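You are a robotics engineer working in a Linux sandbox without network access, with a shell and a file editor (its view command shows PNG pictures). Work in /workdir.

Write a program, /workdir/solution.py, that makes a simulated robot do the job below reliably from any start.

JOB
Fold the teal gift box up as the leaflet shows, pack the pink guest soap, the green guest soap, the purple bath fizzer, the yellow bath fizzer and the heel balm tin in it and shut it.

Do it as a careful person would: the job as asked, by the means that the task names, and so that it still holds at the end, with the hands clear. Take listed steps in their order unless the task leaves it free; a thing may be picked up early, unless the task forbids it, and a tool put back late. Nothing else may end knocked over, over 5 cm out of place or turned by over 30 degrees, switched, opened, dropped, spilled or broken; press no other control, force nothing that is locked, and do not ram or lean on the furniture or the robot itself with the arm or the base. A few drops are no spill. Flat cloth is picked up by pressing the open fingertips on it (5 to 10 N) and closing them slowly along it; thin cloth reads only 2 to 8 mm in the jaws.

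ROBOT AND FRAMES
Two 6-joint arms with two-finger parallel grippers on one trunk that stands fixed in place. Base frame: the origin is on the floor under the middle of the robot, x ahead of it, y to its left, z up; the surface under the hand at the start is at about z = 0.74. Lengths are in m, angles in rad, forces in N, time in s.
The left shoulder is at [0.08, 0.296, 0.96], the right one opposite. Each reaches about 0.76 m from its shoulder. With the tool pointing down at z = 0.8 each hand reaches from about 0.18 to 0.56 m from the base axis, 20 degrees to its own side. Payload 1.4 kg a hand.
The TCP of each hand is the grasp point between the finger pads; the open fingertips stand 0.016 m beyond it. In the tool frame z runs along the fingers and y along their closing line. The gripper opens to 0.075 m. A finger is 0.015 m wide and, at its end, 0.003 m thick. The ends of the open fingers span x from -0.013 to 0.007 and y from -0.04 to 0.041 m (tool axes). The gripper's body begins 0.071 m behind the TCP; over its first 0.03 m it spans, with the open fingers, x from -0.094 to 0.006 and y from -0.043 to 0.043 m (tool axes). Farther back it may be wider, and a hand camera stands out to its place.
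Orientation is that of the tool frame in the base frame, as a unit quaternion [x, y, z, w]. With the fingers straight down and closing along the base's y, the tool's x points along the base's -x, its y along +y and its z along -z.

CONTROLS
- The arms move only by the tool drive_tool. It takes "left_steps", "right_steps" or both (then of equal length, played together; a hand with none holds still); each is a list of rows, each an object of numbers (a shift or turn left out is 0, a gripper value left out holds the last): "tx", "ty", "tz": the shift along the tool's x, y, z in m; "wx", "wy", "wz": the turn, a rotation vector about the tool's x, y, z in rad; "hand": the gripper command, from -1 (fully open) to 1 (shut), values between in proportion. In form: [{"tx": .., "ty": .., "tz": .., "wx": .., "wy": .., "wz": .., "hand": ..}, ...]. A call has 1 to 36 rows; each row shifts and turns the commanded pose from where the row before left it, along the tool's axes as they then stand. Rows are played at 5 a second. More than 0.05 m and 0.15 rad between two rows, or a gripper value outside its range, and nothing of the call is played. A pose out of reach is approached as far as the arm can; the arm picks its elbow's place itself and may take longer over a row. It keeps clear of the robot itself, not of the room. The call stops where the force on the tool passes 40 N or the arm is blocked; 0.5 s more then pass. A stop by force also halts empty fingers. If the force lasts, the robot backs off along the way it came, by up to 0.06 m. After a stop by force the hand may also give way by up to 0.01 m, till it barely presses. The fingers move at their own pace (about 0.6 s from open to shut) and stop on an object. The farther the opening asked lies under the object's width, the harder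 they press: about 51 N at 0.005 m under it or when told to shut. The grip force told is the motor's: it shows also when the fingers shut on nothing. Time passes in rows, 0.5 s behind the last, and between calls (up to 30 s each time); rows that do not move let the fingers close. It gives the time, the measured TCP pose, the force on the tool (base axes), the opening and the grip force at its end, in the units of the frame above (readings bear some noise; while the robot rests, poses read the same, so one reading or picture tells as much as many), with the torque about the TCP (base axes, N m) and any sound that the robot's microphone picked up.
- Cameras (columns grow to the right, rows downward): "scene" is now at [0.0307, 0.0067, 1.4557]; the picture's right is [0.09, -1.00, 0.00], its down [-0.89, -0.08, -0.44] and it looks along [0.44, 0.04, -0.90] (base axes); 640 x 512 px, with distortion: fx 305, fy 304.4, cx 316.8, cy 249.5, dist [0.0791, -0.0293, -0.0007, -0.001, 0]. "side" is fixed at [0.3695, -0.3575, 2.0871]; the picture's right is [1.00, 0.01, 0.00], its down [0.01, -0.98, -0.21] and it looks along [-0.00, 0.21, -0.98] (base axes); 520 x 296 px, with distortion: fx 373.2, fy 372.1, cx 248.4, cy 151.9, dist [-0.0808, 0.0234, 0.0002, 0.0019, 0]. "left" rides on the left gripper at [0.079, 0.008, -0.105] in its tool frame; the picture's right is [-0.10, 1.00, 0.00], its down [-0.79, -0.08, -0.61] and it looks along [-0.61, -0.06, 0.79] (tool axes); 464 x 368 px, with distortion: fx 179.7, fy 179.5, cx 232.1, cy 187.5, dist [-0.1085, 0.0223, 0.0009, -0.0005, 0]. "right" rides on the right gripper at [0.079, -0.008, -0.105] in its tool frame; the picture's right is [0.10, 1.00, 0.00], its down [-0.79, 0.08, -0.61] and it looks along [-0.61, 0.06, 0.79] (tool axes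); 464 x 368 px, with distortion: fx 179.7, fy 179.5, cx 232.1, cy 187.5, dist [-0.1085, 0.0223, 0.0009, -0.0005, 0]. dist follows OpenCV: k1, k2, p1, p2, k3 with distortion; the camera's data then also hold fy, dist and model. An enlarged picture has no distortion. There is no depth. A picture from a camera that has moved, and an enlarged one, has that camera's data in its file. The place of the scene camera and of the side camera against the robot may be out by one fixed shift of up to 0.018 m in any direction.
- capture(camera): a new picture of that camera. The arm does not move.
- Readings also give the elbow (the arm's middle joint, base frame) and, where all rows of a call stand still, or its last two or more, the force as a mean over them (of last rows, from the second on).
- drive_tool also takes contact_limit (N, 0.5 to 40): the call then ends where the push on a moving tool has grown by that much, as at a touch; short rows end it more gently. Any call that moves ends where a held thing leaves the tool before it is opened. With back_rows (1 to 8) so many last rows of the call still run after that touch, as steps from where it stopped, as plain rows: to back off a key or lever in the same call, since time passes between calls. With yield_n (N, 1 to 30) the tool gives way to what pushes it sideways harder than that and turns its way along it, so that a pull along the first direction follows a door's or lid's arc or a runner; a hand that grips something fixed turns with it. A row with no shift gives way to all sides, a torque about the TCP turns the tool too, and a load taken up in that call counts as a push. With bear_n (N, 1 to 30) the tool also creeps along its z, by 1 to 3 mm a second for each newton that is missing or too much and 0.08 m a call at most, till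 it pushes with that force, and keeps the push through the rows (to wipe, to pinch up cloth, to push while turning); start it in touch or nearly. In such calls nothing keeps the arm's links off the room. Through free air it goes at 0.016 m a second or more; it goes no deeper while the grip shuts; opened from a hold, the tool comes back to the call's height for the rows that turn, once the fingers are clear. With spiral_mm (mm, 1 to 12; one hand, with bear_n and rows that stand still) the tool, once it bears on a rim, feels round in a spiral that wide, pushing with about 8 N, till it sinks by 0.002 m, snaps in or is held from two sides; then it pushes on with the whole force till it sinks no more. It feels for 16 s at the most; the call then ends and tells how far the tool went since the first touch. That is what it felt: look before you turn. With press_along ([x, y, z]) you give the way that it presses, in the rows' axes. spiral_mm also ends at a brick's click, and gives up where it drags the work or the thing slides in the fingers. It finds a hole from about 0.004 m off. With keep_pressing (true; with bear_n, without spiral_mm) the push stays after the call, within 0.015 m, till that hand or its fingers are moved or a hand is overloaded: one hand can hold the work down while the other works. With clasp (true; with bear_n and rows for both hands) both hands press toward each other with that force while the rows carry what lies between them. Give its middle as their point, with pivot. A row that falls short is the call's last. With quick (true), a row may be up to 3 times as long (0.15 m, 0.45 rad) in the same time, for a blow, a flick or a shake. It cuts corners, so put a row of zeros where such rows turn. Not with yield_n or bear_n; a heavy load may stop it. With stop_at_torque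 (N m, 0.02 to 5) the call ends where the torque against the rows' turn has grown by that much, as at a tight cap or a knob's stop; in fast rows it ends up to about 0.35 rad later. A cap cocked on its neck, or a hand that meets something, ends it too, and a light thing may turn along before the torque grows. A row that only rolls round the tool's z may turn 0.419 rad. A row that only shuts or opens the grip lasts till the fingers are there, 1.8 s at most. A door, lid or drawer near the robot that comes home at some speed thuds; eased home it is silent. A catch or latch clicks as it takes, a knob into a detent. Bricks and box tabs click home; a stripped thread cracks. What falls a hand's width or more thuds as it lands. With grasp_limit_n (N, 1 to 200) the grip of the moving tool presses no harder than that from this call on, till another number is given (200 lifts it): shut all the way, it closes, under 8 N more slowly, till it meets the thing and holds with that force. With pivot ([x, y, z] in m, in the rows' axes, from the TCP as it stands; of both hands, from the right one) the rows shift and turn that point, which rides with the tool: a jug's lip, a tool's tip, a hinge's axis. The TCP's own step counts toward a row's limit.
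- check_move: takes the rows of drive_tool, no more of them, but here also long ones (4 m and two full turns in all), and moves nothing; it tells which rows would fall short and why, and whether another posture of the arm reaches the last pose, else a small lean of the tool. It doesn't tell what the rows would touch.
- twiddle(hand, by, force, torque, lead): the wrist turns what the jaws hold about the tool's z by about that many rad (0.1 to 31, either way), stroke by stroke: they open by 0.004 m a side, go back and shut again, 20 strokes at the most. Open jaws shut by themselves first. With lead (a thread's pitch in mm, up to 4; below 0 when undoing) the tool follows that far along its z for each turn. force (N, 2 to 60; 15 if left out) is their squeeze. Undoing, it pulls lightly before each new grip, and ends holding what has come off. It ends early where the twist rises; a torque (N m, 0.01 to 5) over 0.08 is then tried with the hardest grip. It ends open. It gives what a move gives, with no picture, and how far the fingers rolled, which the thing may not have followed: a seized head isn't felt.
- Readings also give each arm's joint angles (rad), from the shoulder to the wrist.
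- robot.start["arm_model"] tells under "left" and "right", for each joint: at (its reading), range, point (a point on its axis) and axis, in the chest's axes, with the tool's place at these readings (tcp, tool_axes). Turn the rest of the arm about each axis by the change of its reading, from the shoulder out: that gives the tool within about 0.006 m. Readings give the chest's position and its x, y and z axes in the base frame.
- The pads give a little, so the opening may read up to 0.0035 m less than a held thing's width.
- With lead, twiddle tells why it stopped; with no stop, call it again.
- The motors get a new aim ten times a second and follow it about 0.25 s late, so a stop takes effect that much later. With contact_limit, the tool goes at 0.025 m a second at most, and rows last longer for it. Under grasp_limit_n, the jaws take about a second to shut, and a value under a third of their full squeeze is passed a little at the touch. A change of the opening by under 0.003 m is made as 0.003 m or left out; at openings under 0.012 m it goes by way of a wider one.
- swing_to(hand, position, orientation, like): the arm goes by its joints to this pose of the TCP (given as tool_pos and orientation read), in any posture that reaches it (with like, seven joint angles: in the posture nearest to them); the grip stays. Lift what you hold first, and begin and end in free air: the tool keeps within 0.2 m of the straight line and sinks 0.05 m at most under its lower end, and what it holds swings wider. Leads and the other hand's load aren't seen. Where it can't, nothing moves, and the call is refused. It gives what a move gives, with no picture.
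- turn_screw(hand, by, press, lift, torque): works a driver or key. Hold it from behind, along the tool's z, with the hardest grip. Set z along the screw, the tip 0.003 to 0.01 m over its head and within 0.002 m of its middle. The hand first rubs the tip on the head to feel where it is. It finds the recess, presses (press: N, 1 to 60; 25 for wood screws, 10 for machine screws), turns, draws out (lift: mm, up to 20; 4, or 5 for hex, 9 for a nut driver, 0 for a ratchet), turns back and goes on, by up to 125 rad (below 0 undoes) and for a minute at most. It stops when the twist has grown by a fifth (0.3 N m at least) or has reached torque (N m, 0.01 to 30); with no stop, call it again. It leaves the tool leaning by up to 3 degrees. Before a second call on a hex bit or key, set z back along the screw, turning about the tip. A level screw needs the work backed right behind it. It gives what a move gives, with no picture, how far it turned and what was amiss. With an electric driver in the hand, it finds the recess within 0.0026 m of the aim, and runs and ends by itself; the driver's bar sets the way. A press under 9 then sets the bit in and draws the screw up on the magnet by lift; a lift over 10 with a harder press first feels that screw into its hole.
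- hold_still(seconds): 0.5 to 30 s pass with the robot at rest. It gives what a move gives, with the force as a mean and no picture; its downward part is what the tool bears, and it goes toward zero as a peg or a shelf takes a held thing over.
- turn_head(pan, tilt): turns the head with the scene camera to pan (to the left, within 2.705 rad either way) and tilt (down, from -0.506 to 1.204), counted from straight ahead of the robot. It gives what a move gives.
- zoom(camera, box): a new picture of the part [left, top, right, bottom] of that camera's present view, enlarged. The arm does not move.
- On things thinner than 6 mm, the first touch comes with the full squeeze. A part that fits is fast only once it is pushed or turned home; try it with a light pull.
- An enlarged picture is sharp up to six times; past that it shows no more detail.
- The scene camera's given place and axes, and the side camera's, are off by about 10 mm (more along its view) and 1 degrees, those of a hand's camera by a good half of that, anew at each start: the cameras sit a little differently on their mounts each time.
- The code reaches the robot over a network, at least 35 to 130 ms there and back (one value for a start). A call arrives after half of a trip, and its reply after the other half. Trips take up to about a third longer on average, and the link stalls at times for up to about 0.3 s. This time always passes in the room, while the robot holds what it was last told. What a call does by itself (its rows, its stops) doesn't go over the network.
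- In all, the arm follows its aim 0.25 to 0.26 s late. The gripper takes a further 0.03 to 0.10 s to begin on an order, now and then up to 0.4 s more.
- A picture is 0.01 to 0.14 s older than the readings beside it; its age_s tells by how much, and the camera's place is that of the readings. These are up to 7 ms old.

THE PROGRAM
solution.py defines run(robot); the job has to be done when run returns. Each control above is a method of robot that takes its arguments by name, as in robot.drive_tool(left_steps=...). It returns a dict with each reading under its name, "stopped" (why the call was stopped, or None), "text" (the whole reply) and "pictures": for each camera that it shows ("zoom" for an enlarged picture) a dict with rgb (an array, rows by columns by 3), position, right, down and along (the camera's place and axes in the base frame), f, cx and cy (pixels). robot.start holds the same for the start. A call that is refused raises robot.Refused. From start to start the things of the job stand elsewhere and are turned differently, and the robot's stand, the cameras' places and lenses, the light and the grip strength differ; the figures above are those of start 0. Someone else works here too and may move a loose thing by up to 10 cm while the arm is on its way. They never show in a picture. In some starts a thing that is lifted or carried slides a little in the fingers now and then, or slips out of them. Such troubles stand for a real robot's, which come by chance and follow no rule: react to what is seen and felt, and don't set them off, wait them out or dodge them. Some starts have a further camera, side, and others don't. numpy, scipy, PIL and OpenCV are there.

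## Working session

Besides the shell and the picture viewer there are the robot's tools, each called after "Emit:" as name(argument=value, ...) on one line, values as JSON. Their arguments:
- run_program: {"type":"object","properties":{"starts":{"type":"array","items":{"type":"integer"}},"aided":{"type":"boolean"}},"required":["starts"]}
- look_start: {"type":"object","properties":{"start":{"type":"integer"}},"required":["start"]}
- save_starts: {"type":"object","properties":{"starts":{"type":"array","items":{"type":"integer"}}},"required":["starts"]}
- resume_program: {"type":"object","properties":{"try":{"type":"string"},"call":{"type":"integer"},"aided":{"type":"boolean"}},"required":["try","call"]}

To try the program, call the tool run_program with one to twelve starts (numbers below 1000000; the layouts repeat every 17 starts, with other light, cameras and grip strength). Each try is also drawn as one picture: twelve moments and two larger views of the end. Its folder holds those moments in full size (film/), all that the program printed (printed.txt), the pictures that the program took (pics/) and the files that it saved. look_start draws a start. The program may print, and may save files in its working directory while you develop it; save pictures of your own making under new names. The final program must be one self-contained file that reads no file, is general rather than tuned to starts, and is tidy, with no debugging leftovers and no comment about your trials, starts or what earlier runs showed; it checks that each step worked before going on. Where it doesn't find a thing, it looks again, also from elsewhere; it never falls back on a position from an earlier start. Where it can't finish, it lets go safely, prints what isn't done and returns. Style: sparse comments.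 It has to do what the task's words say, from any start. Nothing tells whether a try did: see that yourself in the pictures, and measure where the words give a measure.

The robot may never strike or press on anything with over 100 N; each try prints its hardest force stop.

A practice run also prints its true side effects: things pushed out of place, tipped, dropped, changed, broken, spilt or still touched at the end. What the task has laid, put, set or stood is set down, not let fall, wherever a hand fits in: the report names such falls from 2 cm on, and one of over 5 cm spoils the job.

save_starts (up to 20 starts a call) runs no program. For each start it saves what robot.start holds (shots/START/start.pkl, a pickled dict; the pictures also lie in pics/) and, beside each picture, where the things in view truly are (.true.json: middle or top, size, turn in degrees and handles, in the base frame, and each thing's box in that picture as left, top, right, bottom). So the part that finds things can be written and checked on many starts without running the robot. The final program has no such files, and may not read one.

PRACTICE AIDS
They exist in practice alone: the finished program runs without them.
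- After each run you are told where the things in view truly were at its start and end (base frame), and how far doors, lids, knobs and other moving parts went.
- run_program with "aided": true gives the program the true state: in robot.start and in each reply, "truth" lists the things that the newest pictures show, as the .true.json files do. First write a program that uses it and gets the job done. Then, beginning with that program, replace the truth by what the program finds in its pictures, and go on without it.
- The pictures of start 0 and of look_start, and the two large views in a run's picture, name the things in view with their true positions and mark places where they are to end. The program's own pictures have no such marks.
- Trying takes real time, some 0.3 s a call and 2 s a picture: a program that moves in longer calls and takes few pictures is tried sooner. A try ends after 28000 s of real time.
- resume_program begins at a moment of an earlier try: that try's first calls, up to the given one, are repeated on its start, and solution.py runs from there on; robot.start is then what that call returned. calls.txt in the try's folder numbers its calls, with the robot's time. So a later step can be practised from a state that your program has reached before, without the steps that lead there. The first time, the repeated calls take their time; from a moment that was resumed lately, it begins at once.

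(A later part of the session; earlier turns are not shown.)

Emit:
run_program(starts=[18,37,26,30,31,32,33,23], aided=true)

```text
start 18: the program ran to its end; ended at 615 s after 345 calls; force stops 3, the hardest at 46 N; side effects: gift tray was pushed out of place; gift box is still touched; picture: runs/094_start18/film.png
truly, at the start (base frame, m): teal gift box middle [0.427, -0.32, 0.741], turned 178.0 degrees; pink guest soap middle [0.6, -0.019, 0.753], turned 95.0 degrees; teal gift box inside top [0.427, -0.322, 0.743], turned 178.0 degrees; green guest soap middle [0.516, 0.061, 0.753], turned 95.0 degrees; purple bath fizzer middle [0.598, 0.063, 0.753], turned 92.0 degrees; yellow bath fizzer middle [0.518, -0.021, 0.753], turned 92.0 degrees; heel balm tin middle [0.437, 0.017, 0.753], turned 92.0 degrees; teal gift box right front ear middle [0.315, -0.208, 0.741], turned to -0.0 degrees (shut 90.0, open 0.0); teal gift box right side middle [0.31, -0.315, 0.741], turned to 0.0 degrees (shut 90.0, open 0.0); teal gift box wall top middle [0.433, -0.184, 0.741], turned to -0.0 degrees (shut 90.0, open 0.0); teal gift box front wall middle [0.432, -0.213, 0.741], turned to -0.0 degrees (shut 90.0, open 0.0); teal gift box inner wall middle [0.434, -0.156, 0.741], turned to -0.0 degrees (shut 90.0, open 0.0); teal gift box right back ear middle [0.306, -0.422, 0.741], turned to 0.0 degrees (shut 90.0, open 0.0); teal gift box left front ear middle [0.548, -0.218, 0.741], turned to -0.0 degrees (shut 90.0, open 0.0); teal gift box back wall middle [0.423, -0.427, 0.741], turned to -0.0 degrees (shut 90.0, open 0.0); teal gift box left side middle [0.544, -0.325, 0.741], turned to 0.0 degrees (shut 90.0, open 0.0)
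truly, at the end (base frame, m): teal gift box middle [0.369, -0.216, 0.741], turned 174.0 degrees; pink guest soap middle [0.524, 0.053, 0.753], turned 93.0 degrees; teal gift box inside top [0.369, -0.218, 0.743], turned 174.0 degrees; green guest soap middle [0.443, 0.135, 0.753], turned 93.0 degrees; purple bath fizzer middle [0.525, 0.134, 0.753], turned 90.0 degrees; yellow bath fizzer middle [0.442, 0.053, 0.753], turned 90.0 degrees; heel balm tin middle [0.362, 0.093, 0.753], turned 90.0 degrees; teal gift box back wall middle [0.358, -0.323, 0.742], turned to 0.1 degrees (shut 90.0, open 0.0); teal gift box left back ear middle [0.426, -0.303, 0.77], turned to 85.0 degrees (shut 90.0, open 0.0); teal gift box right back ear middle [0.292, -0.289, 0.773], turned to 85.8 degrees (shut 90.0, open 0.0); teal gift box left side middle [0.462, -0.226, 0.767], turned to 84.5 degrees (shut 90.0, open 0.0); teal gift box right side middle [0.272, -0.206, 0.767], turned to 77.6 degrees (shut 90.0, open 0.0); teal gift box left front ear middle [0.441, -0.143, 0.77], turned to 86.8 degrees (shut 90.0, open 0.0); teal gift box inner wall middle [0.378, -0.127, 0.8], turned to 70.6 degrees (shut 90.0, open 0.0); teal gift box front wall middle [0.379, -0.12, 0.762], turned to 53.5 degrees (shut 90.0, open 0.0); teal gift box right front ear middle [0.309, -0.13, 0.773], turned to 86.5 degrees (shut 90.0, open 0.0)
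truly, parts that move: teal gift box right front ear turns from 90 (shut) to 0 (open) degrees: -0 at the start, -1.2 to 149.3 on the way, 86.5 at the end; teal gift box right side turns from 90 (shut) to 0 (open) degrees: 0 at the start, 0 to 134.7 on the way, 77.6 at the end; teal gift box wall top turns from 90 (shut) to 0 (open) degrees: -0 at the start, -0.3 to 94.7 on the way, 30.4 at the end; teal gift box front wall turns from 90 (shut) to 0 (open) degrees: -0 at the start, -0.1 to 93.1 on the way, 53.5 at the end; teal gift box inner wall turns from 90 (shut) to 0 (open) degrees: -0 at the start, -0.1 to 124.1 on the way, 70.6 at the end; teal gift box right back ear turns from 90 (shut) to 0 (open) degrees: 0 at the start, -1.2 to 148.8 on the way, 85.8 at the end; teal gift box left front ear turns from 90 (shut) to 0 (open) degrees: -0 at the start, -14.5 to 149.8 on the way, 86.8 at the end; teal gift box back wall turns from 90 (shut) to 0 (open) degrees: -0 at the start, -1 to 1.1 on the way, 0.1 at the end
1@62 2@69 3@187 4@232 GAVE UP 345 Stuck('the inner wall does not stay down')

start 37: the program ran to its end; ended at 1048 s after 549 calls; force stops 2, the hardest at 40 N; side effects: none; picture: runs/094_start37/film.png
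truly, at the start (base frame, m): teal gift box middle [0.299, -0.21, 0.741], turned 177.0 degrees; pink guest soap middle [0.466, 0.098, 0.753], turned 99.0 degrees; teal gift box inside top [0.299, -0.212, 0.743], turned 177.0 degrees; green guest soap middle [0.376, 0.17, 0.753], turned 99.0 degrees; purple bath fizzer middle [0.458, 0.179, 0.753], turned 96.0 degrees; yellow bath fizzer middle [0.385, 0.089, 0.753], turned 96.0 degrees; heel balm tin middle [0.301, 0.12, 0.753], turned 96.0 degrees; soap tray middle [0.383, 0.129, 0.745], turned 96.0 degrees; teal gift box front wall middle [0.306, -0.103, 0.741], turned to -0.0 degrees (shut 90.0, open 0.0); teal gift box wall top middle [0.307, -0.074, 0.741], turned to -0.0 degrees (shut 90.0, open 0.0); teal gift box inner wall middle [0.309, -0.046, 0.741], turned to -0.0 degrees (shut 90.0, open 0.0); teal gift box left front ear middle [0.422, -0.11, 0.741], turned to -0.0 degrees (shut 90.0, open 0.0); teal gift box right front ear middle [0.189, -0.096, 0.741], turned to -0.0 degrees (shut 90.0, open 0.0); teal gift box left side middle [0.416, -0.217, 0.741], turned to 0.0 degrees (shut 90.0, open 0.0); teal gift box right side middle [0.182, -0.203, 0.741], turned to 0.0 degrees (shut 90.0, open 0.0); teal gift box back wall middle [0.293, -0.317, 0.741], turned to -0.0 degrees (shut 90.0, open 0.0)
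truly, at the end (base frame, m): teal gift box middle [0.396, -0.087, 0.741], turned 180.0 degrees; pink guest soap middle [0.36, -0.058, 0.752], turned 90.0 degrees; teal gift box inside top [0.396, -0.089, 0.743], turned 180.0 degrees; green guest soap middle [0.432, -0.059, 0.752], turned 90.0 degrees; purple bath fizzer middle [0.396, -0.122, 0.752], turned 95.0 degrees; yellow bath fizzer middle [0.346, -0.112, 0.752], turned 96.0 degrees; heel balm tin middle [0.448, -0.112, 0.752], turned 112.0 degrees; soap tray middle [0.383, 0.129, 0.745], turned 96.0 degrees; yellow t-shirt middle [0.609, 0.35, 0.782], its own corners (two of the hem, then the upper outer ends) [[0.609, 0.423, 0.745], [0.623, 0.35, 0.745], [0.516, 0.296, 0.745], [0.694, 0.399, 0.745]], the middle of its top edge [0.6, 0.27, 0.751], 19% lying open; small washing basket middle [0.61, 0.35, 0.782], turned -180.0 degrees; teal gift box wall top middle [0.397, -0.008, 0.793], turned to 88.9 degrees (shut 90.0, open 0.0); teal gift box front wall middle [0.397, -0.005, 0.767], turned to 89.4 degrees (shut 90.0, open 0.0); teal gift box inner wall middle [0.397, -0.012, 0.768], turned to 90.3 degrees (shut 90.0, open 0.0); teal gift box lid flap middle [0.397, -0.017, 0.765], turned to 85.4 degrees (shut 90.0, open 0.0); teal gift box left front ear middle [0.459, -0.009, 0.767], turned to 89.6 degrees (shut 90.0, open 0.0)
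truly, parts that move: teal gift box front wall turns from 90 (shut) to 0 (open) degrees: -0 at the start, -0.1 to 91 on the way, 89.4 at the end; teal gift box wall top turns from 90 (shut) to 0 (open) degrees: -0 at the start, -0.3 to 97.7 on the way, 88.9 at the end; teal gift box inner wall turns from 90 (shut) to 0 (open) degrees: -0 at the start, -0 to 107.9 on the way, 90.3 at the end; teal gift box left front ear turns from 90 (shut) to 0 (open) degrees: -0 at the start, -12.9 to 147.6 on the way, 89.6 at the end; teal gift box right front ear turns from 90 (shut) to 0 (open) degrees: -0 at the start, -25.5 to 149.9 on the way, 89.6 at the end; teal gift box left side turns from 90 (shut) to 0 (open) degrees: 0 at the start, 0 to 142.4 on the way, 90.3 at the end; teal gift box right side turns from 90 (shut) to 0 (open) degrees: 0 at the start, 0 to 147.6 on the way, 89.5 at the end; teal gift box back wall turns from 90 (shut) to 0 (open) degrees: -0 at the start, -0.8 to 90.5 on the way, 88 at the end
1@62 2@63 3@157 4@203 5@255 6@267 7@385 8@411 9@498 10@547 11@549

start 26: the program ran to its end; ended at 614 s after 344 calls; force stops 0; side effects: gift box inner is still touched; picture: runs/094_start26/film.png
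truly, at the start (base frame, m): teal gift box middle [0.463, -0.099, 0.741], turned -150.0 degrees; pink guest soap middle [0.41, 0.27, 0.753], turned -87.0 degrees; teal gift box inside top [0.464, -0.1, 0.743], turned -150.0 degrees; green guest soap middle [0.492, 0.188, 0.753], turned -87.0 degrees; purple bath fizzer middle [0.41, 0.188, 0.753], turned -90.0 degrees; yellow bath fizzer middle [0.492, 0.27, 0.753], turned -90.0 degrees; heel balm tin middle [0.572, 0.23, 0.753], turned -90.0 degrees; teal gift box right front ear middle [0.308, -0.064, 0.741], turned to -0.0 degrees (shut 90.0, open 0.0); teal gift box inner wall middle [0.381, 0.044, 0.741], turned to -0.0 degrees (shut 90.0, open 0.0); teal gift box wall top middle [0.395, 0.019, 0.741], turned to -0.0 degrees (shut 90.0, open 0.0); teal gift box front wall middle [0.409, -0.006, 0.741], turned to -0.0 degrees (shut 90.0, open 0.0); teal gift box right side middle [0.361, -0.157, 0.741], turned to 0.0 degrees (shut 90.0, open 0.0); soap tray middle [0.49, 0.23, 0.745], turned -90.0 degrees; teal gift box left front ear middle [0.511, 0.053, 0.741], turned to -0.0 degrees (shut 90.0, open 0.0); teal gift box right back ear middle [0.415, -0.25, 0.741], turned to 0.0 degrees (shut 90.0, open 0.0); teal gift box left side middle [0.564, -0.04, 0.741], turned to 0.0 degrees (shut 90.0, open 0.0)
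truly, at the end (base frame, m): teal gift box middle [0.386, -0.196, 0.742], turned 179.0 degrees; pink guest soap middle [0.41, 0.27, 0.753], turned -87.0 degrees; teal gift box inside top [0.386, -0.197, 0.743], turned 179.0 degrees; green guest soap middle [0.492, 0.188, 0.753], turned -87.0 degrees; purple bath fizzer middle [0.41, 0.188, 0.753], turned -90.0 degrees; yellow bath fizzer middle [0.492, 0.27, 0.753], turned -90.0 degrees; heel balm tin middle [0.572, 0.23, 0.753], turned -90.0 degrees; teal gift box inner wall middle [0.388, -0.113, 0.796], turned to 72.2 degrees (shut 90.0, open 0.0); teal gift box wall top middle [0.388, -0.088, 0.789], turned to 39.0 degrees (shut 90.0, open 0.0); teal gift box right front ear middle [0.323, -0.114, 0.77], turned to 86.0 degrees (shut 90.0, open 0.0); teal gift box front wall middle [0.388, -0.101, 0.763], turned to 58.6 degrees (shut 90.0, open 0.0); teal gift box right back ear middle [0.319, -0.275, 0.77], turned to 85.9 degrees (shut 90.0, open 0.0); teal gift box back wall middle [0.385, -0.303, 0.742], turned to -0.0 degrees (shut 90.0, open 0.0); teal gift box left back ear middle [0.451, -0.277, 0.77], turned to 87.0 degrees (shut 90.0, open 0.0); teal gift box left front ear middle [0.453, -0.117, 0.77], turned to 86.5 degrees (shut 90.0, open 0.0); teal gift box right side middle [0.292, -0.194, 0.767], turned to 83.4 degrees (shut 90.0, open 0.0)
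truly, parts that move: teal gift box right front ear turns from 90 (shut) to 0 (open) degrees: -0 at the start, -2.7 to 149.8 on the way, 86 at the end; teal gift box inner wall turns from 90 (shut) to 0 (open) degrees: -0 at the start, -0 to 123.5 on the way, 72.2 at the end; teal gift box wall top turns from 90 (shut) to 0 (open) degrees: -0 at the start, -0.4 to 92.7 on the way, 39 at the end; teal gift box front wall turns from 90 (shut) to 0 (open) degrees: -0 at the start, -0.2 to 92.7 on the way, 58.6 at the end; teal gift box right side turns from 90 (shut) to 0 (open) degrees: 0 at the start, 0 to 136.5 on the way, 83.4 at the end; teal gift box left front ear turns from 90 (shut) to 0 (open) degrees: -0 at the start, -10.2 to 150.2 on the way, 86.5 at the end; teal gift box right back ear turns from 90 (shut) to 0 (open) degrees: 0 at the start, -2.8 to 149.3 on the way, 85.9 at the end; teal gift box left side turns from 90 (shut) to 0 (open) degrees: 0 at the start, 0 to 141 on the way, 85.7 at the end
1@62 2@63 3@170 4@213 GAVE UP 344 Stuck('the inner wall does not stay down')

start 30: the program ran to its end; ended at 1156 s after 595 calls; force stops 0; side effects: none; picture: runs/094_start30/film.png
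truly, at the start (base frame, m): teal gift box middle [0.317, -0.194, 0.741], turned -158.0 degrees; pink guest soap middle [0.26, 0.17, 0.753], turned -87.0 degrees; teal gift box inside top [0.318, -0.196, 0.743], turned -158.0 degrees; green guest soap middle [0.342, 0.088, 0.753], turned -87.0 degrees; purple bath fizzer middle [0.26, 0.088, 0.753], turned -90.0 degrees; yellow bath fizzer middle [0.342, 0.17, 0.753], turned -90.0 degrees; heel balm tin middle [0.422, 0.13, 0.753], turned -90.0 degrees; soap tray middle [0.34, 0.13, 0.745], turned -90.0 degrees; teal gift box left side middle [0.425, -0.15, 0.741], turned to 0.0 degrees (shut 90.0, open 0.0); teal gift box front wall middle [0.276, -0.095, 0.741], turned to -0.0 degrees (shut 90.0, open 0.0); teal gift box left front ear middle [0.385, -0.05, 0.741], turned to -0.0 degrees (shut 90.0, open 0.0); teal gift box back wall middle [0.358, -0.293, 0.741], turned to -0.0 degrees (shut 90.0, open 0.0); teal gift box wall top middle [0.265, -0.068, 0.741], turned to -0.0 degrees (shut 90.0, open 0.0); teal gift box left back ear middle [0.466, -0.249, 0.741], turned to 0.0 degrees (shut 90.0, open 0.0); teal gift box inner wall middle [0.255, -0.042, 0.741], turned to -0.0 degrees (shut 90.0, open 0.0); teal gift box right side middle [0.209, -0.238, 0.741], turned to 0.0 degrees (shut 90.0, open 0.0)
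truly, at the end (base frame, m): teal gift box middle [0.4, -0.081, 0.741], turned -179.0 degrees; pink guest soap middle [0.366, -0.053, 0.752], turned -89.0 degrees; teal gift box inside top [0.401, -0.083, 0.743], turned -179.0 degrees; green guest soap middle [0.435, -0.052, 0.752], turned -90.0 degrees; purple bath fizzer middle [0.401, -0.116, 0.752], turned -60.0 degrees; yellow bath fizzer middle [0.35, -0.107, 0.752], turned -89.0 degrees; heel balm tin middle [0.449, -0.103, 0.752], turned -88.0 degrees; soap tray middle [0.34, 0.13, 0.745], turned -90.0 degrees; yellow t-shirt middle [0.609, 0.349, 0.782], its own corners (two of the hem, then the upper outer ends) [[0.609, 0.423, 0.745], [0.623, 0.35, 0.745], [0.516, 0.296, 0.745], [0.694, 0.399, 0.745]], the middle of its top edge [0.6, 0.27, 0.751], 19% lying open; small washing basket middle [0.61, 0.35, 0.782], turned 180.0 degrees; teal gift box wall top middle [0.4, -0.003, 0.793], turned to 88.5 degrees (shut 90.0, open 0.0); teal gift box right front ear middle [0.337, -0.003, 0.767], turned to 89.6 degrees (shut 90.0, open 0.0); teal gift box front wall middle [0.4, 0.001, 0.767], turned to 89.4 degrees (shut 90.0, open 0.0); teal gift box inner wall middle [0.4, -0.006, 0.768], turned to 90.7 degrees (shut 90.0, open 0.0); teal gift box lid flap middle [0.4, -0.011, 0.765], turned to 85.3 degrees (shut 90.0, open 0.0)
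truly, parts that move: teal gift box left side turns from 90 (shut) to 0 (open) degrees: 0 at the start, 0 to 140.2 on the way, 90 at the end; teal gift box front wall turns from 90 (shut) to 0 (open) degrees: -0 at the start, -0.1 to 91.7 on the way, 89.4 at the end; teal gift box left front ear turns from 90 (shut) to 0 (open) degrees: -0 at the start, -8.3 to 150.3 on the way, 89.6 at the end; teal gift box back wall turns from 90 (shut) to 0 (open) degrees: -0 at the start, -0.8 to 90.5 on the way, 87.9 at the end; teal gift box wall top turns from 90 (shut) to 0 (open) degrees: -0 at the start, -0.5 to 94.9 on the way, 88.5 at the end; teal gift box left back ear turns from 90 (shut) to 0 (open) degrees: 0 at the start, -8.5 to 148.1 on the way, 89.5 at the end; teal gift box inner wall turns from 90 (shut) to 0 (open) degrees: -0 at the start, -0 to 108.4 on the way, 90.7 at the end; teal gift box right side turns from 90 (shut) to 0 (open) degrees: 0 at the start, 0 to 138.6 on the way, 89.2 at the end
1@62 2@63 3@185 4@228 5@270 6@282 7@436 8@463 9@549 10@593 11@595

start 31: the program ran to its end; ended at 1117 s after 590 calls; force stops 0; side effects: none; picture: runs/094_start31/film.png
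truly, at the start (base frame, m): teal gift box middle [0.399, -0.158, 0.741], turned -172.0 degrees; pink guest soap middle [0.31, 0.17, 0.753], turned -87.0 degrees; teal gift box inside top [0.399, -0.16, 0.743], turned -172.0 degrees; green guest soap middle [0.392, 0.088, 0.753], turned -87.0 degrees; purple bath fizzer middle [0.31, 0.088, 0.753], turned -90.0 degrees; yellow bath fizzer middle [0.392, 0.17, 0.753], turned -90.0 degrees; heel balm tin middle [0.472, 0.13, 0.753], turned -90.0 degrees; teal gift box right side middle [0.283, -0.174, 0.741], turned to 0.0 degrees (shut 90.0, open 0.0); teal gift box front wall middle [0.385, -0.052, 0.741], turned to -0.0 degrees (shut 90.0, open 0.0); teal gift box back wall middle [0.413, -0.264, 0.741], turned to -0.0 degrees (shut 90.0, open 0.0); teal gift box right front ear middle [0.269, -0.067, 0.741], turned to -0.0 degrees (shut 90.0, open 0.0); teal gift box wall top middle [0.381, -0.023, 0.741], turned to -0.0 degrees (shut 90.0, open 0.0); teal gift box right back ear middle [0.297, -0.28, 0.741], turned to 0.0 degrees (shut 90.0, open 0.0); teal gift box left side middle [0.515, -0.142, 0.741], turned to 0.0 degrees (shut 90.0, open 0.0); teal gift box inner wall middle [0.377, 0.005, 0.741], turned to -0.0 degrees (shut 90.0, open 0.0); teal gift box left front ear middle [0.501, -0.036, 0.741], turned to -0.0 degrees (shut 90.0, open 0.0)
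truly, at the end (base frame, m): teal gift box middle [0.401, -0.087, 0.741], turned 180.0 degrees; pink guest soap middle [0.366, -0.059, 0.752], turned -90.0 degrees; teal gift box inside top [0.401, -0.088, 0.743], turned 180.0 degrees; green guest soap middle [0.435, -0.059, 0.752], turned -88.0 degrees; purple bath fizzer middle [0.399, -0.122, 0.752], turned -89.0 degrees; yellow bath fizzer middle [0.349, -0.112, 0.752], turned -89.0 degrees; heel balm tin middle [0.449, -0.113, 0.752], turned -89.0 degrees; soap tray middle [0.39, 0.13, 0.745], turned -90.0 degrees; yellow t-shirt middle [0.659, 0.349, 0.782], its own corners (two of the hem, then the upper outer ends) [[0.659, 0.423, 0.745], [0.673, 0.35, 0.745], [0.566, 0.296, 0.745], [0.744, 0.399, 0.745]], the middle of its top edge [0.65, 0.27, 0.751], 19% lying open; small washing basket middle [0.66, 0.35, 0.782], turned 180.0 degrees; teal gift box wall top middle [0.401, -0.008, 0.793], turned to 88.5 degrees (shut 90.0, open 0.0); teal gift box right front ear middle [0.339, -0.008, 0.767], turned to 89.6 degrees (shut 90.0, open 0.0); teal gift box front wall middle [0.401, -0.005, 0.767], turned to 89.4 degrees (shut 90.0, open 0.0); teal gift box inner wall middle [0.401, -0.012, 0.768], turned to 90.7 degrees (shut 90.0, open 0.0); teal gift box lid flap middle [0.401, -0.016, 0.765], turned to 85.6 degrees (shut 90.0, open 0.0); teal gift box left front ear middle [0.463, -0.009, 0.767], turned to 89.6 degrees (shut 90.0, open 0.0)
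truly, parts that move: teal gift box right side turns from 90 (shut) to 0 (open) degrees: 0 at the start, 0 to 143 on the way, 89.6 at the end; teal gift box front wall turns from 90 (shut) to 0 (open) degrees: -0 at the start, -0.1 to 91.3 on the way, 89.4 at the end; teal gift box back wall turns from 90 (shut) to 0 (open) degrees: -0 at the start, -0.2 to 90.5 on the way, 88.1 at the end; teal gift box right front ear turns from 90 (shut) to 0 (open) degrees: -0 at the start, -14.2 to 150 on the way, 89.6 at the end; teal gift box wall top turns from 90 (shut) to 0 (open) degrees: -0 at the start, -0.3 to 96.7 on the way, 88.5 at the end; teal gift box right back ear turns from 90 (shut) to 0 (open) degrees: 0 at the start, -14.4 to 148.5 on the way, 89.5 at the end; teal gift box left side turns from 90 (shut) to 0 (open) degrees: 0 at the start, 0 to 143.6 on the way, 89.6 at the end; teal gift box inner wall turns from 90 (shut) to 0 (open) degrees: -0 at the start, -0 to 107.5 on the way, 90.7 at the end
1@62 2@63 3@153 4@199 5@244 6@258 7@402 8@427 9@540 10@588 11@590

start 32: the program ran to its end; ended at 1139 s after 578 calls; force stops 0; side effects: none; picture: runs/094_start32/film.png
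truly, at the start (base frame, m): teal gift box middle [0.41, -0.134, 0.741], turned -175.0 degrees; pink guest soap middle [0.31, 0.22, 0.753], turned -87.0 degrees; teal gift box inside top [0.41, -0.136, 0.743], turned -175.0 degrees; green guest soap middle [0.392, 0.138, 0.753], turned -87.0 degrees; purple bath fizzer middle [0.31, 0.138, 0.753], turned -90.0 degrees; yellow bath fizzer middle [0.392, 0.22, 0.753], turned -90.0 degrees; heel balm tin middle [0.472, 0.18, 0.753], turned -90.0 degrees; teal gift box right side middle [0.293, -0.144, 0.741], turned to 0.0 degrees (shut 90.0, open 0.0); teal gift box right front ear middle [0.285, -0.036, 0.741], turned to -0.0 degrees (shut 90.0, open 0.0); teal gift box front wall middle [0.401, -0.027, 0.741], turned to -0.0 degrees (shut 90.0, open 0.0); teal gift box wall top middle [0.399, 0.002, 0.741], turned to -0.0 degrees (shut 90.0, open 0.0); teal gift box right back ear middle [0.302, -0.25, 0.741], turned to 0.0 degrees (shut 90.0, open 0.0); teal gift box inner wall middle [0.397, 0.03, 0.741], turned to -0.0 degrees (shut 90.0, open 0.0); teal gift box back wall middle [0.419, -0.241, 0.741], turned to -0.0 degrees (shut 90.0, open 0.0); teal gift box left side middle [0.527, -0.124, 0.741], turned to 0.0 degrees (shut 90.0, open 0.0); soap tray middle [0.39, 0.18, 0.745], turned -90.0 degrees
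truly, at the end (base frame, m): teal gift box middle [0.401, -0.085, 0.741], turned -180.0 degrees; pink guest soap middle [0.366, -0.058, 0.752], turned -90.0 degrees; teal gift box inside top [0.401, -0.087, 0.743], turned -180.0 degrees; green guest soap middle [0.437, -0.056, 0.752], turned -89.0 degrees; purple bath fizzer middle [0.403, -0.121, 0.752], turned -89.0 degrees; yellow bath fizzer middle [0.349, -0.11, 0.752], turned -89.0 degrees; heel balm tin middle [0.45, -0.109, 0.752], turned -89.0 degrees; soap tray middle [0.39, 0.18, 0.745], turned -90.0 degrees; yellow t-shirt middle [0.659, 0.399, 0.782], its own corners (two of the hem, then the upper outer ends) [[0.659, 0.473, 0.745], [0.673, 0.4, 0.745], [0.566, 0.346, 0.745], [0.744, 0.449, 0.745]], the middle of its top edge [0.65, 0.32, 0.751], 19% lying open; teal gift box wall top middle [0.401, -0.006, 0.793], turned to 87.1 degrees (shut 90.0, open 0.0); teal gift box right front ear middle [0.338, -0.007, 0.767], turned to 89.6 degrees (shut 90.0, open 0.0); teal gift box front wall middle [0.401, -0.003, 0.767], turned to 89.4 degrees (shut 90.0, open 0.0); small washing basket middle [0.66, 0.4, 0.782], turned 180.0 degrees; teal gift box inner wall middle [0.401, -0.01, 0.768], turned to 92.1 degrees (shut 90.0, open 0.0); teal gift box lid flap middle [0.401, -0.015, 0.765], turned to 85.0 degrees (shut 90.0, open 0.0); teal gift box left front ear middle [0.463, -0.006, 0.767], turned to 89.6 degrees (shut 90.0, open 0.0)
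truly, parts that move: teal gift box right side turns from 90 (shut) to 0 (open) degrees: 0 at the start, 0 to 141.9 on the way, 89.7 at the end; teal gift box right front ear turns from 90 (shut) to 0 (open) degrees: -0 at the start, -12 to 150.1 on the way, 89.6 at the end; teal gift box front wall turns from 90 (shut) to 0 (open) degrees: -0 at the start, -0.1 to 91.6 on the way, 89.4 at the end; teal gift box wall top turns from 90 (shut) to 0 (open) degrees: -0 at the start, -0.4 to 93.9 on the way, 87.1 at the end; teal gift box right back ear turns from 90 (shut) to 0 (open) degrees: 0 at the start, -12.2 to 149.4 on the way, 89.5 at the end; teal gift box inner wall turns from 90 (shut) to 0 (open) degrees: -0 at the start, -0 to 108.3 on the way, 92.1 at the end; teal gift box back wall turns from 90 (shut) to 0 (open) degrees: -0 at the start, -0.3 to 90.5 on the way, 87.7 at the end; teal gift box left side turns from 90 (shut) to 0 (open) degrees: 0 at the start, 0 to 142.2 on the way, 90.6 at the end
1@62 2@63 3@171 4@213 5@264 6@278 7@422 8@449 9@528 10@576 11@578

start 33: the program ran to its end; ended at 1208 s after 641 calls; force stops 0; side effects: none; picture: runs/094_start33/film.png
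truly, at the start (base frame, m): teal gift box middle [0.395, -0.282, 0.741], turned 162.0 degrees; pink guest soap middle [0.309, 0.174, 0.753], turned -89.0 degrees; teal gift box inside top [0.395, -0.284, 0.743], turned 162.0 degrees; green guest soap middle [0.388, 0.089, 0.753], turned -89.0 degrees; purple bath fizzer middle [0.306, 0.093, 0.753], turned -92.0 degrees; yellow bath fizzer middle [0.391, 0.171, 0.753], turned -92.0 degrees; heel balm tin middle [0.469, 0.128, 0.753], turned -92.0 degrees; teal gift box right front ear middle [0.316, -0.144, 0.741], turned to -0.0 degrees (shut 90.0, open 0.0); teal gift box front wall middle [0.428, -0.18, 0.741], turned to -0.0 degrees (shut 90.0, open 0.0); teal gift box wall top middle [0.437, -0.152, 0.741], turned to -0.0 degrees (shut 90.0, open 0.0); teal gift box inner wall middle [0.445, -0.125, 0.741], turned to -0.0 degrees (shut 90.0, open 0.0); teal gift box right side middle [0.284, -0.247, 0.741], turned to 0.0 degrees (shut 90.0, open 0.0); soap tray middle [0.388, 0.131, 0.745], turned -92.0 degrees; teal gift box left front ear middle [0.539, -0.215, 0.741], turned to -0.0 degrees (shut 90.0, open 0.0); teal gift box right back ear middle [0.251, -0.348, 0.741], turned to 0.0 degrees (shut 90.0, open 0.0); teal gift box left side middle [0.507, -0.318, 0.741], turned to 0.0 degrees (shut 90.0, open 0.0)
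truly, at the end (base frame, m): teal gift box middle [0.397, -0.092, 0.741], turned -179.0 degrees; pink guest soap middle [0.36, -0.065, 0.752], turned -88.0 degrees; green guest soap middle [0.429, -0.063, 0.752], turned -88.0 degrees; purple bath fizzer middle [0.396, -0.128, 0.752], turned -109.0 degrees; yellow bath fizzer middle [0.345, -0.118, 0.752], turned -91.0 degrees; heel balm tin middle [0.445, -0.116, 0.752], turned -91.0 degrees; soap tray middle [0.388, 0.131, 0.745], turned -92.0 degrees; yellow t-shirt middle [0.659, 0.349, 0.782], its own corners (two of the hem, then the upper outer ends) [[0.659, 0.423, 0.745], [0.673, 0.35, 0.745], [0.566, 0.296, 0.745], [0.744, 0.399, 0.745]], the middle of its top edge [0.65, 0.27, 0.751], 19% lying open; small washing basket middle [0.66, 0.35, 0.782], turned 180.0 degrees; teal gift box wall top middle [0.396, -0.014, 0.793], turned to 88.8 degrees (shut 90.0, open 0.0); teal gift box front wall middle [0.396, -0.01, 0.767], turned to 89.4 degrees (shut 90.0, open 0.0); teal gift box inner wall middle [0.396, -0.018, 0.768], turned to 90.4 degrees (shut 90.0, open 0.0); teal gift box lid flap middle [0.396, -0.022, 0.765], turned to 85.0 degrees (shut 90.0, open 0.0); teal gift box left front ear middle [0.458, -0.013, 0.767], turned to 89.6 degrees (shut 90.0, open 0.0); teal gift box right back ear middle [0.335, -0.172, 0.767], turned to 89.5 degrees (shut 90.0, open 0.0); teal gift box back wall middle [0.399, -0.175, 0.767], turned to 87.7 degrees (shut 90.0, open 0.0)
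truly, parts that move: teal gift box right front ear turns from 90 (shut) to 0 (open) degrees: -0 at the start, -9.5 to 149.9 on the way, 89.6 at the end; teal gift box front wall turns from 90 (shut) to 0 (open) degrees: -0 at the start, -0.1 to 91.2 on the way, 89.4 at the end; teal gift box wall top turns from 90 (shut) to 0 (open) degrees: -0 at the start, -0.3 to 97.5 on the way, 88.8 at the end; teal gift box inner wall turns from 90 (shut) to 0 (open) degrees: -0 at the start, -0 to 107.8 on the way, 90.4 at the end; teal gift box right side turns from 90 (shut) to 0 (open) degrees: 0 at the start, 0 to 140.8 on the way, 89.2 at the end; teal gift box left front ear turns from 90 (shut) to 0 (open) degrees: -0 at the start, -11.3 to 149.1 on the way, 89.6 at the end; teal gift box right back ear turns from 90 (shut) to 0 (open) degrees: 0 at the start, -9.7 to 147 on the way, 89.5 at the end; teal gift box left side turns from 90 (shut) to 0 (open) degrees: 0 at the start, 0 to 141.6 on the way, 90.5 at the end
1@62 2@63 3@181 4@228 5@279 6@292 7@462 8@489 9@590 10@639 11@641

start 23: the program ran to its end; ended at 437 s after 234 calls; force stops 1, the hardest at 40 N; side effects: none; picture: runs/094_start23/film.png
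truly, at the start (base frame, m): teal gift box middle [0.485, -0.113, 0.741], turned -159.0 degrees; pink guest soap middle [0.41, 0.22, 0.753], turned -87.0 degrees; teal gift box inside top [0.486, -0.114, 0.743], turned -159.0 degrees; green guest soap middle [0.492, 0.138, 0.753], turned -87.0 degrees; purple bath fizzer middle [0.41, 0.138, 0.753], turned -90.0 degrees; yellow bath fizzer middle [0.492, 0.22, 0.753], turned -90.0 degrees; heel balm tin middle [0.572, 0.18, 0.753], turned -90.0 degrees; teal gift box right front ear middle [0.337, -0.055, 0.741], turned to -0.0 degrees (shut 90.0, open 0.0); soap tray middle [0.49, 0.18, 0.745], turned -90.0 degrees; teal gift box right side middle [0.376, -0.155, 0.741], turned to 0.0 degrees (shut 90.0, open 0.0); teal gift box inner wall middle [0.425, 0.04, 0.741], turned to -0.0 degrees (shut 90.0, open 0.0); teal gift box wall top middle [0.436, 0.014, 0.741], turned to -0.0 degrees (shut 90.0, open 0.0); teal gift box front wall middle [0.446, -0.013, 0.741], turned to -0.0 degrees (shut 90.0, open 0.0); teal gift box right back ear middle [0.415, -0.255, 0.741], turned to 0.0 degrees (shut 90.0, open 0.0); teal gift box left front ear middle [0.555, 0.03, 0.741], turned to -0.0 degrees (shut 90.0, open 0.0); teal gift box back wall middle [0.524, -0.213, 0.741], turned to -0.0 degrees (shut 90.0, open 0.0)
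truly, at the end (base frame, m): teal gift box middle [0.352, -0.247, 0.742], turned -172.0 degrees; pink guest soap middle [0.41, 0.221, 0.753], turned -87.0 degrees; teal gift box inside top [0.353, -0.249, 0.743], turned -172.0 degrees; green guest soap middle [0.493, 0.139, 0.753], turned -87.0 degrees; purple bath fizzer middle [0.411, 0.139, 0.753], turned -90.0 degrees; yellow bath fizzer middle [0.492, 0.221, 0.753], turned -90.0 degrees; heel balm tin middle [0.572, 0.182, 0.753], turned -90.0 degrees; teal gift box left front ear middle [0.441, -0.127, 0.764], turned to -5.6 degrees (shut 90.0, open 0.0); teal gift box front wall middle [0.338, -0.141, 0.742], turned to 0.9 degrees (shut 90.0, open 0.0); teal gift box left side middle [0.452, -0.234, 0.765], turned to 68.4 degrees (shut 90.0, open 0.0); teal gift box wall top middle [0.334, -0.112, 0.742], turned to 0.3 degrees (shut 90.0, open 0.0); teal gift box inner wall middle [0.331, -0.086, 0.752], turned to 20.9 degrees (shut 90.0, open 0.0); teal gift box right front ear middle [0.243, -0.153, 0.767], turned to -1.0 degrees (shut 90.0, open 0.0); teal gift box right side middle [0.257, -0.26, 0.767], turned to 80.0 degrees (shut 90.0, open 0.0); teal gift box left back ear middle [0.469, -0.339, 0.764], turned to -6.8 degrees (shut 90.0, open 0.0); teal gift box back wall middle [0.366, -0.354, 0.742], turned to -0.0 degrees (shut 90.0, open 0.0)
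truly, parts that move: teal gift box right front ear turns from 90 (shut) to 0 (open) degrees: -0 at the start, -4.6 to -0 on the way, -1 at the end; teal gift box right side turns from 90 (shut) to 0 (open) degrees: 0 at the start, 0 to 137.9 on the way, 80 at the end; teal gift box inner wall turns from 90 (shut) to 0 (open) degrees: -0 at the start, -0 to 46.7 on the way, 20.9 at the end; teal gift box wall top turns from 90 (shut) to 0 (open) degrees: -0 at the start, -0.4 to 2.4 on the way, 0.3 at the end; teal gift box front wall turns from 90 (shut) to 0 (open) degrees: -0 at the start, -0.1 to 1 on the way, 0.9 at the end; teal gift box right back ear turns from 90 (shut) to 0 (open) degrees: 0 at the start, -4.8 to 0 on the way, -1.1 at the end; teal gift box left front ear turns from 90 (shut) to 0 (open) degrees: -0 at the start, -25.4 to 0.1 on the way, -5.6 at the end; teal gift box back wall turns from 90 (shut) to 0 (open) degrees: -0 at the start, -1.1 to 0.1 on the way, -0 at the end
1@62 2@63 3@191 GAVE UP 234 Stuck('the far front ear does not stay in')
```

```bash
cd /workdir; python sm.py 094; cat tv.sh; ./tv.sh 094_start26 4 5 170 | head -75
```

```text
094_start18 |y|LWWB!sB!B!sLWWB|Leeee|CRRRR flapmax 0 lid [] {'back': '-', 'lid': '-'} ['nbe108/86', 'front52']
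     #106 bend_over r 5 (right hand): F at 42 
     #124 bend_over r 5 (right hand): F at 46 
     #135 bend_over r 6 (right hand): F at 43 
094_start23 ||LLWWBsBsLW!BB|Leeee flapmax 0 lid [] {'back': '-', 'lid': '-'} ['inner22', 'ffe-7']
     #161 wedge r 4 (right hand): F at 40 
094_start26 ||LWBsBBsLWWB|Leeee|CRR!R!R! flapmax 0 lid [] {'back': '-0', 'lid': '-'} ['nbe92/86', 'front53/59']
     #277 roll_over r 4 (left hand): the arm was blocked; the commanded pose is 
     #310 roll_over r 4 (left hand): the arm was blocked; the commanded pose is 
     #341 roll_over r 4 (left hand): the arm was blocked; the commanded pose is 
094_start30 ||LWWBsLWWBBsB|Leeee|CR!|t|LWWBFsLWWBFLWBs|UP!|kpkpkpkpkp|TD|| flapmax 106 lid ['94'] {'back': '87', 'lid': '94'} ['back88', 'lid96']
094_start31 ||LWWBsLWWB|Leeee|CR!|t|LWWBsLWWBFLWBs|UP!|kpkpkpkp!kpkp!kp|TD|| flapmax 106 lid ['94'] {'back': '88', 'lid': '94'} ['back87', 'lid95']
094_start32 ||LWWBsBsLWWB|Leeee|sCR!|t|LWWBsLWWBFLWBs|UP!|kpkpkpkpkp|TD|| flapmax 107 lid ['95'] {'back': '86', 'lid': '95'} ['back87', 'lid96']
094_start33 ||LWWsLWWBBsBB|Leeee|sCR!|t|LWWBFsLWWBFLWBs|UP!|kpk!kpkpkpkp|TD|| flapmax 106 lid ['95'] {'back': '86', 'lid': '95'} ['back87', 'lid96']
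094_start37 ||LW!W!sLWBLB|Leeee|sCR!|t|LWBsLWWBLWWs|UP!|kpkpkpkpkp|TD|| flapmax 109 lid ['94'] {'back': '88', 'lid': '94'} ['back88', 'lid96']
     #81 wedge r 5 (right hand): F at 40 
     #94 wedge r 16 (right hand): F at 40 
#!/bin/bash
# tv.sh RUN from to [width] : trace between marks without the approach lines
sed -n "/^MARK $2 /,/^MARK $3 /p" runs/$1/trace.txt | sed 's/stops so far: [0-9]*, the hardest at [0-9]* N//; s/moved\[[^]]*\] //; s/ d=[0-9.]*//' | grep -v "approach\|zoom  *$\|hold_still  *$" | cut -c1-${4:-140}
MARK 4 213 t 395.2
#218 hold_base  r 1,-45,15 e=1,0,1 F=0,0,1 w=0.0/42  
#219 hold_base  r 1,-45,8 e=1,-0,4 F=-2,-0,28 w=0.0/42  
#224 crease_top  l -10,159,20 e=0,-0,2 F=-0,1,1 w=2.2/33 [382,-196,0 t0] inner=32 top=6 
#225 crease_top  l -7,149,51 e=3,-0,2 F=-1,-1,1 w=2.2/34 front=31 inner=19 top=0 
#226 crease_top  l -10,124,31 e=0,-3,9 F=-2,3,3 w=2.9/32 front=35 inner=4 top=10 
#227 crease_top  l -10,133,11 e=0,1,4 F=1,2,10 w=3.0/32 front=2 inner=17 nfe=90 top=93 
#229 crease_top  l -8,118,45 e=2,10,1 F=-5,11,-1 w=2.6/30 front=46 inner=10 nfe=87 top=62 
#231 crease_top  l -8,110,105 e=2,3,-5 F=-1,1,-1 w=29.6/0 front=19 inner=18 top=52 
   fit 377,-208,0 err[ 1.1 -3.2  0.3] mis=0.000 ns80 fs83? inner27/18 ffe86? nfe85 fbe89? nbe89/86 front12/19
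#237 roll_over  l -12,122,40 e=-2,1,1 F=-3,3,2 w=75.0/0  
#238 roll_over  l -9,100,39 e=1,1,2 F=-3,3,2 w=75.0/0  
#239 roll_over  l -9,86,54 e=1,4,-8 F=4,-1,-5 w=75.0/0 front=41 
#240 roll_over  l -9,78,58 e=1,8,-9 F=-1,5,-3 w=75.0/0 front=58 
#241 roll_over  l -9,62,62 e=1,2,-4 F=1,6,-3 w=75.0/0 front=88 ffe=93 nfe=94 
#242 roll_over  l -9,67,57 e=1,3,-1 F=2,6,0 w=52.6/2 [382,-197,0 t0] front=92 ffe=104 nfe=102 top=49 
#243 roll_over  l -9,67,52 e=1,3,-0 F=-1,10,6 w=44.3/2 inner=26 ffe=114 nfe=108 top=53 
#244 roll_over  l -9,65,54 e=1,2,8 F=-1,8,7 w=41.6/2 inner=34 ffe=111 
#245 roll_over  l -9,64,55 e=1,-0,15 F=-3,11,14 w=40.6/0 ns=84 top=56 
#246 roll_over  l -9,63,55 e=1,-4,22 F=-4,11,20 w=38.7/14 inner=47 top=49 
#247 roll_over  l -9,67,53 e=1,-4,27 F=-6,12,21 w=32.5/26 inner=66 ffe=108 nfe=105 top=37 
#248 roll_over  l -9,67,53 e=1,-4,32 F=-8,14,23 w=32.0/23  
#249 roll_over  l -7,82,49 e=3,4,32 F=-4,6,10 w=8.2/55 inner=124 ffe=90 nfe=90 ns=87 top=50 
#250 roll_over  l -8,81,49 e=2,3,33 F=-4,5,13 w=8.2/55 top=56 
#251 roll_over  l -7,81,49 e=3,3,33 F=-3,0,15 w=7.8/56 top=54 
#252 roll_over  l -8,81,48 e=2,3,32 F=-5,8,13 w=8.3/55 inner=117 top=62 
#253 roll_over  l -7,81,48 e=3,3,32 F=-2,-0,14 w=7.8/55 inner=122 top=57 
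#254 roll_over  l -9,80,88 e=1,2,-4 F=-0,-0,-2 w=29.8/0 front=52 inner=71 ffe=87 nfe=87 ns=81 top=39 
#255 roll_over  l -72,559,201 e=1,0,1 F=-1,-0,-1 w=29.8/0 [383,-197,0 t0]  
   fit 377,-209,0 err[ 0.2 -2.6  0.3] mis=0.000 ns81 fs83 inner34/71 ffe87? nfe63/87 fbe97/87? nbe109/86 front49/52
#261 roll_over  l -9,107,73 e=1,0,2 F=0,-0,1 w=74.6/0  
#262 roll_over  l -11,94,56 e=-1,1,2 F=-1,1,0 w=74.6/0  
#263 roll_over  l -9,79,63 e=1,-2,1 F=-3,3,-0 w=74.6/0 front=62 
#264 roll_over  l -9,69,66 e=1,-2,-1 F=1,2,-3 w=74.9/2 front=79 inner=67 nfe=90 top=35 
#265 roll_over  l -9,61,66 e=1,1,-1 F=1,3,-2 w=74.9/1 front=90 ffe=93 nfe=97 
#266 roll_over  l -9,67,57 e=1,3,-0 F=2,3,0 w=51.7/2 ffe=98 top=34 
#267 roll_over  l -10,68,49 e=0,3,-3 F=-1,4,2 w=44.2/1 ffe=94 nfe=94 
#268 roll_over  l -11,66,43 e=-1,3,-3 F=1,3,4 w=41.3/1 inner=80 ffe=91 nfe=92 
#269 roll_over  l -12,67,38 e=-2,3,-2 F=-1,3,4 w=37.9/1 front=88 inner=93 ffe=89 nfe=89 ns=83 
#270 roll_over  l -12,68,35 e=-2,1,3 F=0,1,5 w=35.4/2 inner=98 top=36 
#271 roll_over  l -9,70,35 e=1,-1,8 F=-0,-0,-0 w=28.3/3 [384,-198,0 t0] inner=104 fs=86 top=42 stopped in row 2 (left hand): the held thing left the tool; the commanded p
#272 roll_over  l -10,69,26 e=0,-2,-0 F=-0,2,-1 w=28.2/2 r 9,-39,16 e=10,5,12 F=2,-0,0 w=0.0/42 [385,-199,0 t0] ns=86 top=49 stopped in row 2 (left hand): the held thing 
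#273 roll_over  l -15,72,16 e=-5,1,-10 F=-1,1,3 w=27.8/0 r 1,-48,5 e=2,-4,1 F=-3,-0,30 w=0.0/42 [384,-199,0 t0] inner=106 top=53 
#274 roll_over  l -16,72,15 e=-6,1,-6 F=-3,5,3 w=27.4/1  
#275 roll_over  l -16,81,13 e=-6,3,-4 F=-1,2,-1 w=8.3/55 front=90 inner=114 ns=88 top=66 
#276 roll_over  l -17,79,15 e=-7,1,-1 F=-4,8,2 w=9.0/55 [384,-199,0 t1]  
#277 roll_over  l -14,81,14 e=-4,3,-2 F=4,-8,2 w=8.5/55 fs=88 stopped in row 4 (left hand): the arm was blocked; the commanded pose is now the measured one
#278 release  l -25,90,67 e=1,8,-9 F=1,0,-2 w=24.5/0 [383,-195,0 t1] front=68 inner=70 ffe=87 fs=84 nfe=86 top=39 
#279 release  r -4,-58,65 e=-7,-3,-10 F=2,-0,-2 w=16.0/0 [383,-197,0 t0] front=56 nfe=85 ns=82 
   fit 377,-209,0 err[ 0.6 -3.1  0.1] mis=0.000 ns81 fs80/84? inner28/71 ffe87? nfe69/85? fbe93/87 nbe108/86 front53/56
#286 hold_base  r 1,-45,15 e=1,-0,1 F=-2,-0,1 w=0.0/43  
#287 hold_base  r 0,-45,9 e=0,-0,5 F=-1,1,28 w=0.0/42  
#293 roll_over  l -10,105,77 e=0,1,2 F=-0,0,1 w=75.0/0  
#294 roll_over  l -11,92,58 e=-1,1,1 F=-3,2,1 w=75.0/0  
#295 roll_over  l -9,79,64 e=1,-3,2 F=-1,2,-1 w=75.0/0 front=63 top=37 
#296 roll_over  l -9,68,66 e=1,-2,-0 F=-0,3,-3 w=75.0/0 front=81 inner=67 nfe=90 top=35 
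#297 roll_over  l -9,61,66 e=1,1,-1 F=-0,3,-2 w=75.0/0 front=90 ffe=92 nfe=98 top=33 
#298 roll_over  l -9,68,57 e=1,3,0 F=3,2,1 w=52.3/1 ffe=97 nfe=96 
#299 roll_over  l -10,68,49 e=-0,3,-3 F=1,3,2 w=44.5/1 ffe=94 nfe=94 
#300 roll_over  l -11,67,43 e=-1,3,-3 F=-1,7,5 w=41.8/1 inner=81 ffe=91 nfe=91 
#301 roll_over  l -12,65,40 e=-2,1,-0 F=1,1,5 w=40.2/1 inner=92 top=31 
#302 roll_over  l -8,65,42 e=2,-2,9 F=-1,-0,0 w=35.5/3 [385,-200,0 t0] front=88 inner=97 ffe=89 nfe=89 ns=84 top=33 stopped in row 2 (left hand): the held thing left the 
#303 roll_over  l -11,65,34 e=-1,-1,1 F=0,0,7 w=35.0/1 r 1,-48,7 e=1,-3,3 F=-2,2,28 w=0.0/42 [384,-200,0 t0] inner=100 top=36 
#304 roll_over  l -6,66,36 e=4,-4,10 F=-0,0,1 w=28.3/5 [387,-202,0 t0] inner=104 ns=85 top=41 stopped in row 2 (left hand): the held thing left the tool; the commanded po
#305 roll_over  l -5,64,32 e=5,-6,6 F=0,-0,-2 w=28.0/2 r 10,-40,15 e=10,5,11 F=1,-0,0 w=0.0/42 [388,-205,0 t0] top=46 stopped in row 2 (left hand): the held thing left th
#306 roll_over  l -13,67,18 e=-3,-3,-8 F=-1,3,5 w=27.8/1 r 4,-48,6 e=4,-3,2 F=-1,3,29 w=0.0/42 inner=107 top=51 
#307 roll_over  l -13,71,14 e=-3,-0,-7 F=-2,3,1 w=27.8/1 ns=87 top=53 
#308 roll_over  l -12,77,12 e=-2,-1,-5 F=-1,-1,-2 w=8.3/55 [387,-204,0 t0] front=90 inner=113 top=67 
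#309 roll_over  l -14,75,12 e=-4,-3,-4 F=-4,8,2 w=9.0/55  
#310 roll_over  l -11,76,14 e=-1,-2,-2 F=6,-11,2 w=8.5/55 [387,-204,-1 t2] back=-2 fs=88 stopped in row 4 (left hand): the arm was blocked; the commanded pose is now the 
#311 release  l -23,86,66 e=-1,8,-10 F=1,-1,-2 w=24.6/1 [385,-192,-1 t2] back=2 front=79 inner=71 fs=84 top=39 
#312 release  r -5,-55,64 e=-9,-2,-11 F=0,-0,-2 w=16.0/0 [384,-197,0 t0] back=-0 front=58 ffe=87 nfe=85 ns=82 
   fit 379,-209,-0 err[ 1.1 -2.5 -0.5] mis=0.000 ns81 fs80/84? inner49/71? ffe87? nfe92/85? fbe93/87? nbe91/86 front55/58
#319 hold_base  r 1,-44,14 e=1,1,0 F=-0,-0,2 w=0.0/42  
#320 hold_base  r 1,-45,8 e=1,0,4 F=-1,-1,28 w=0.0/42  
```

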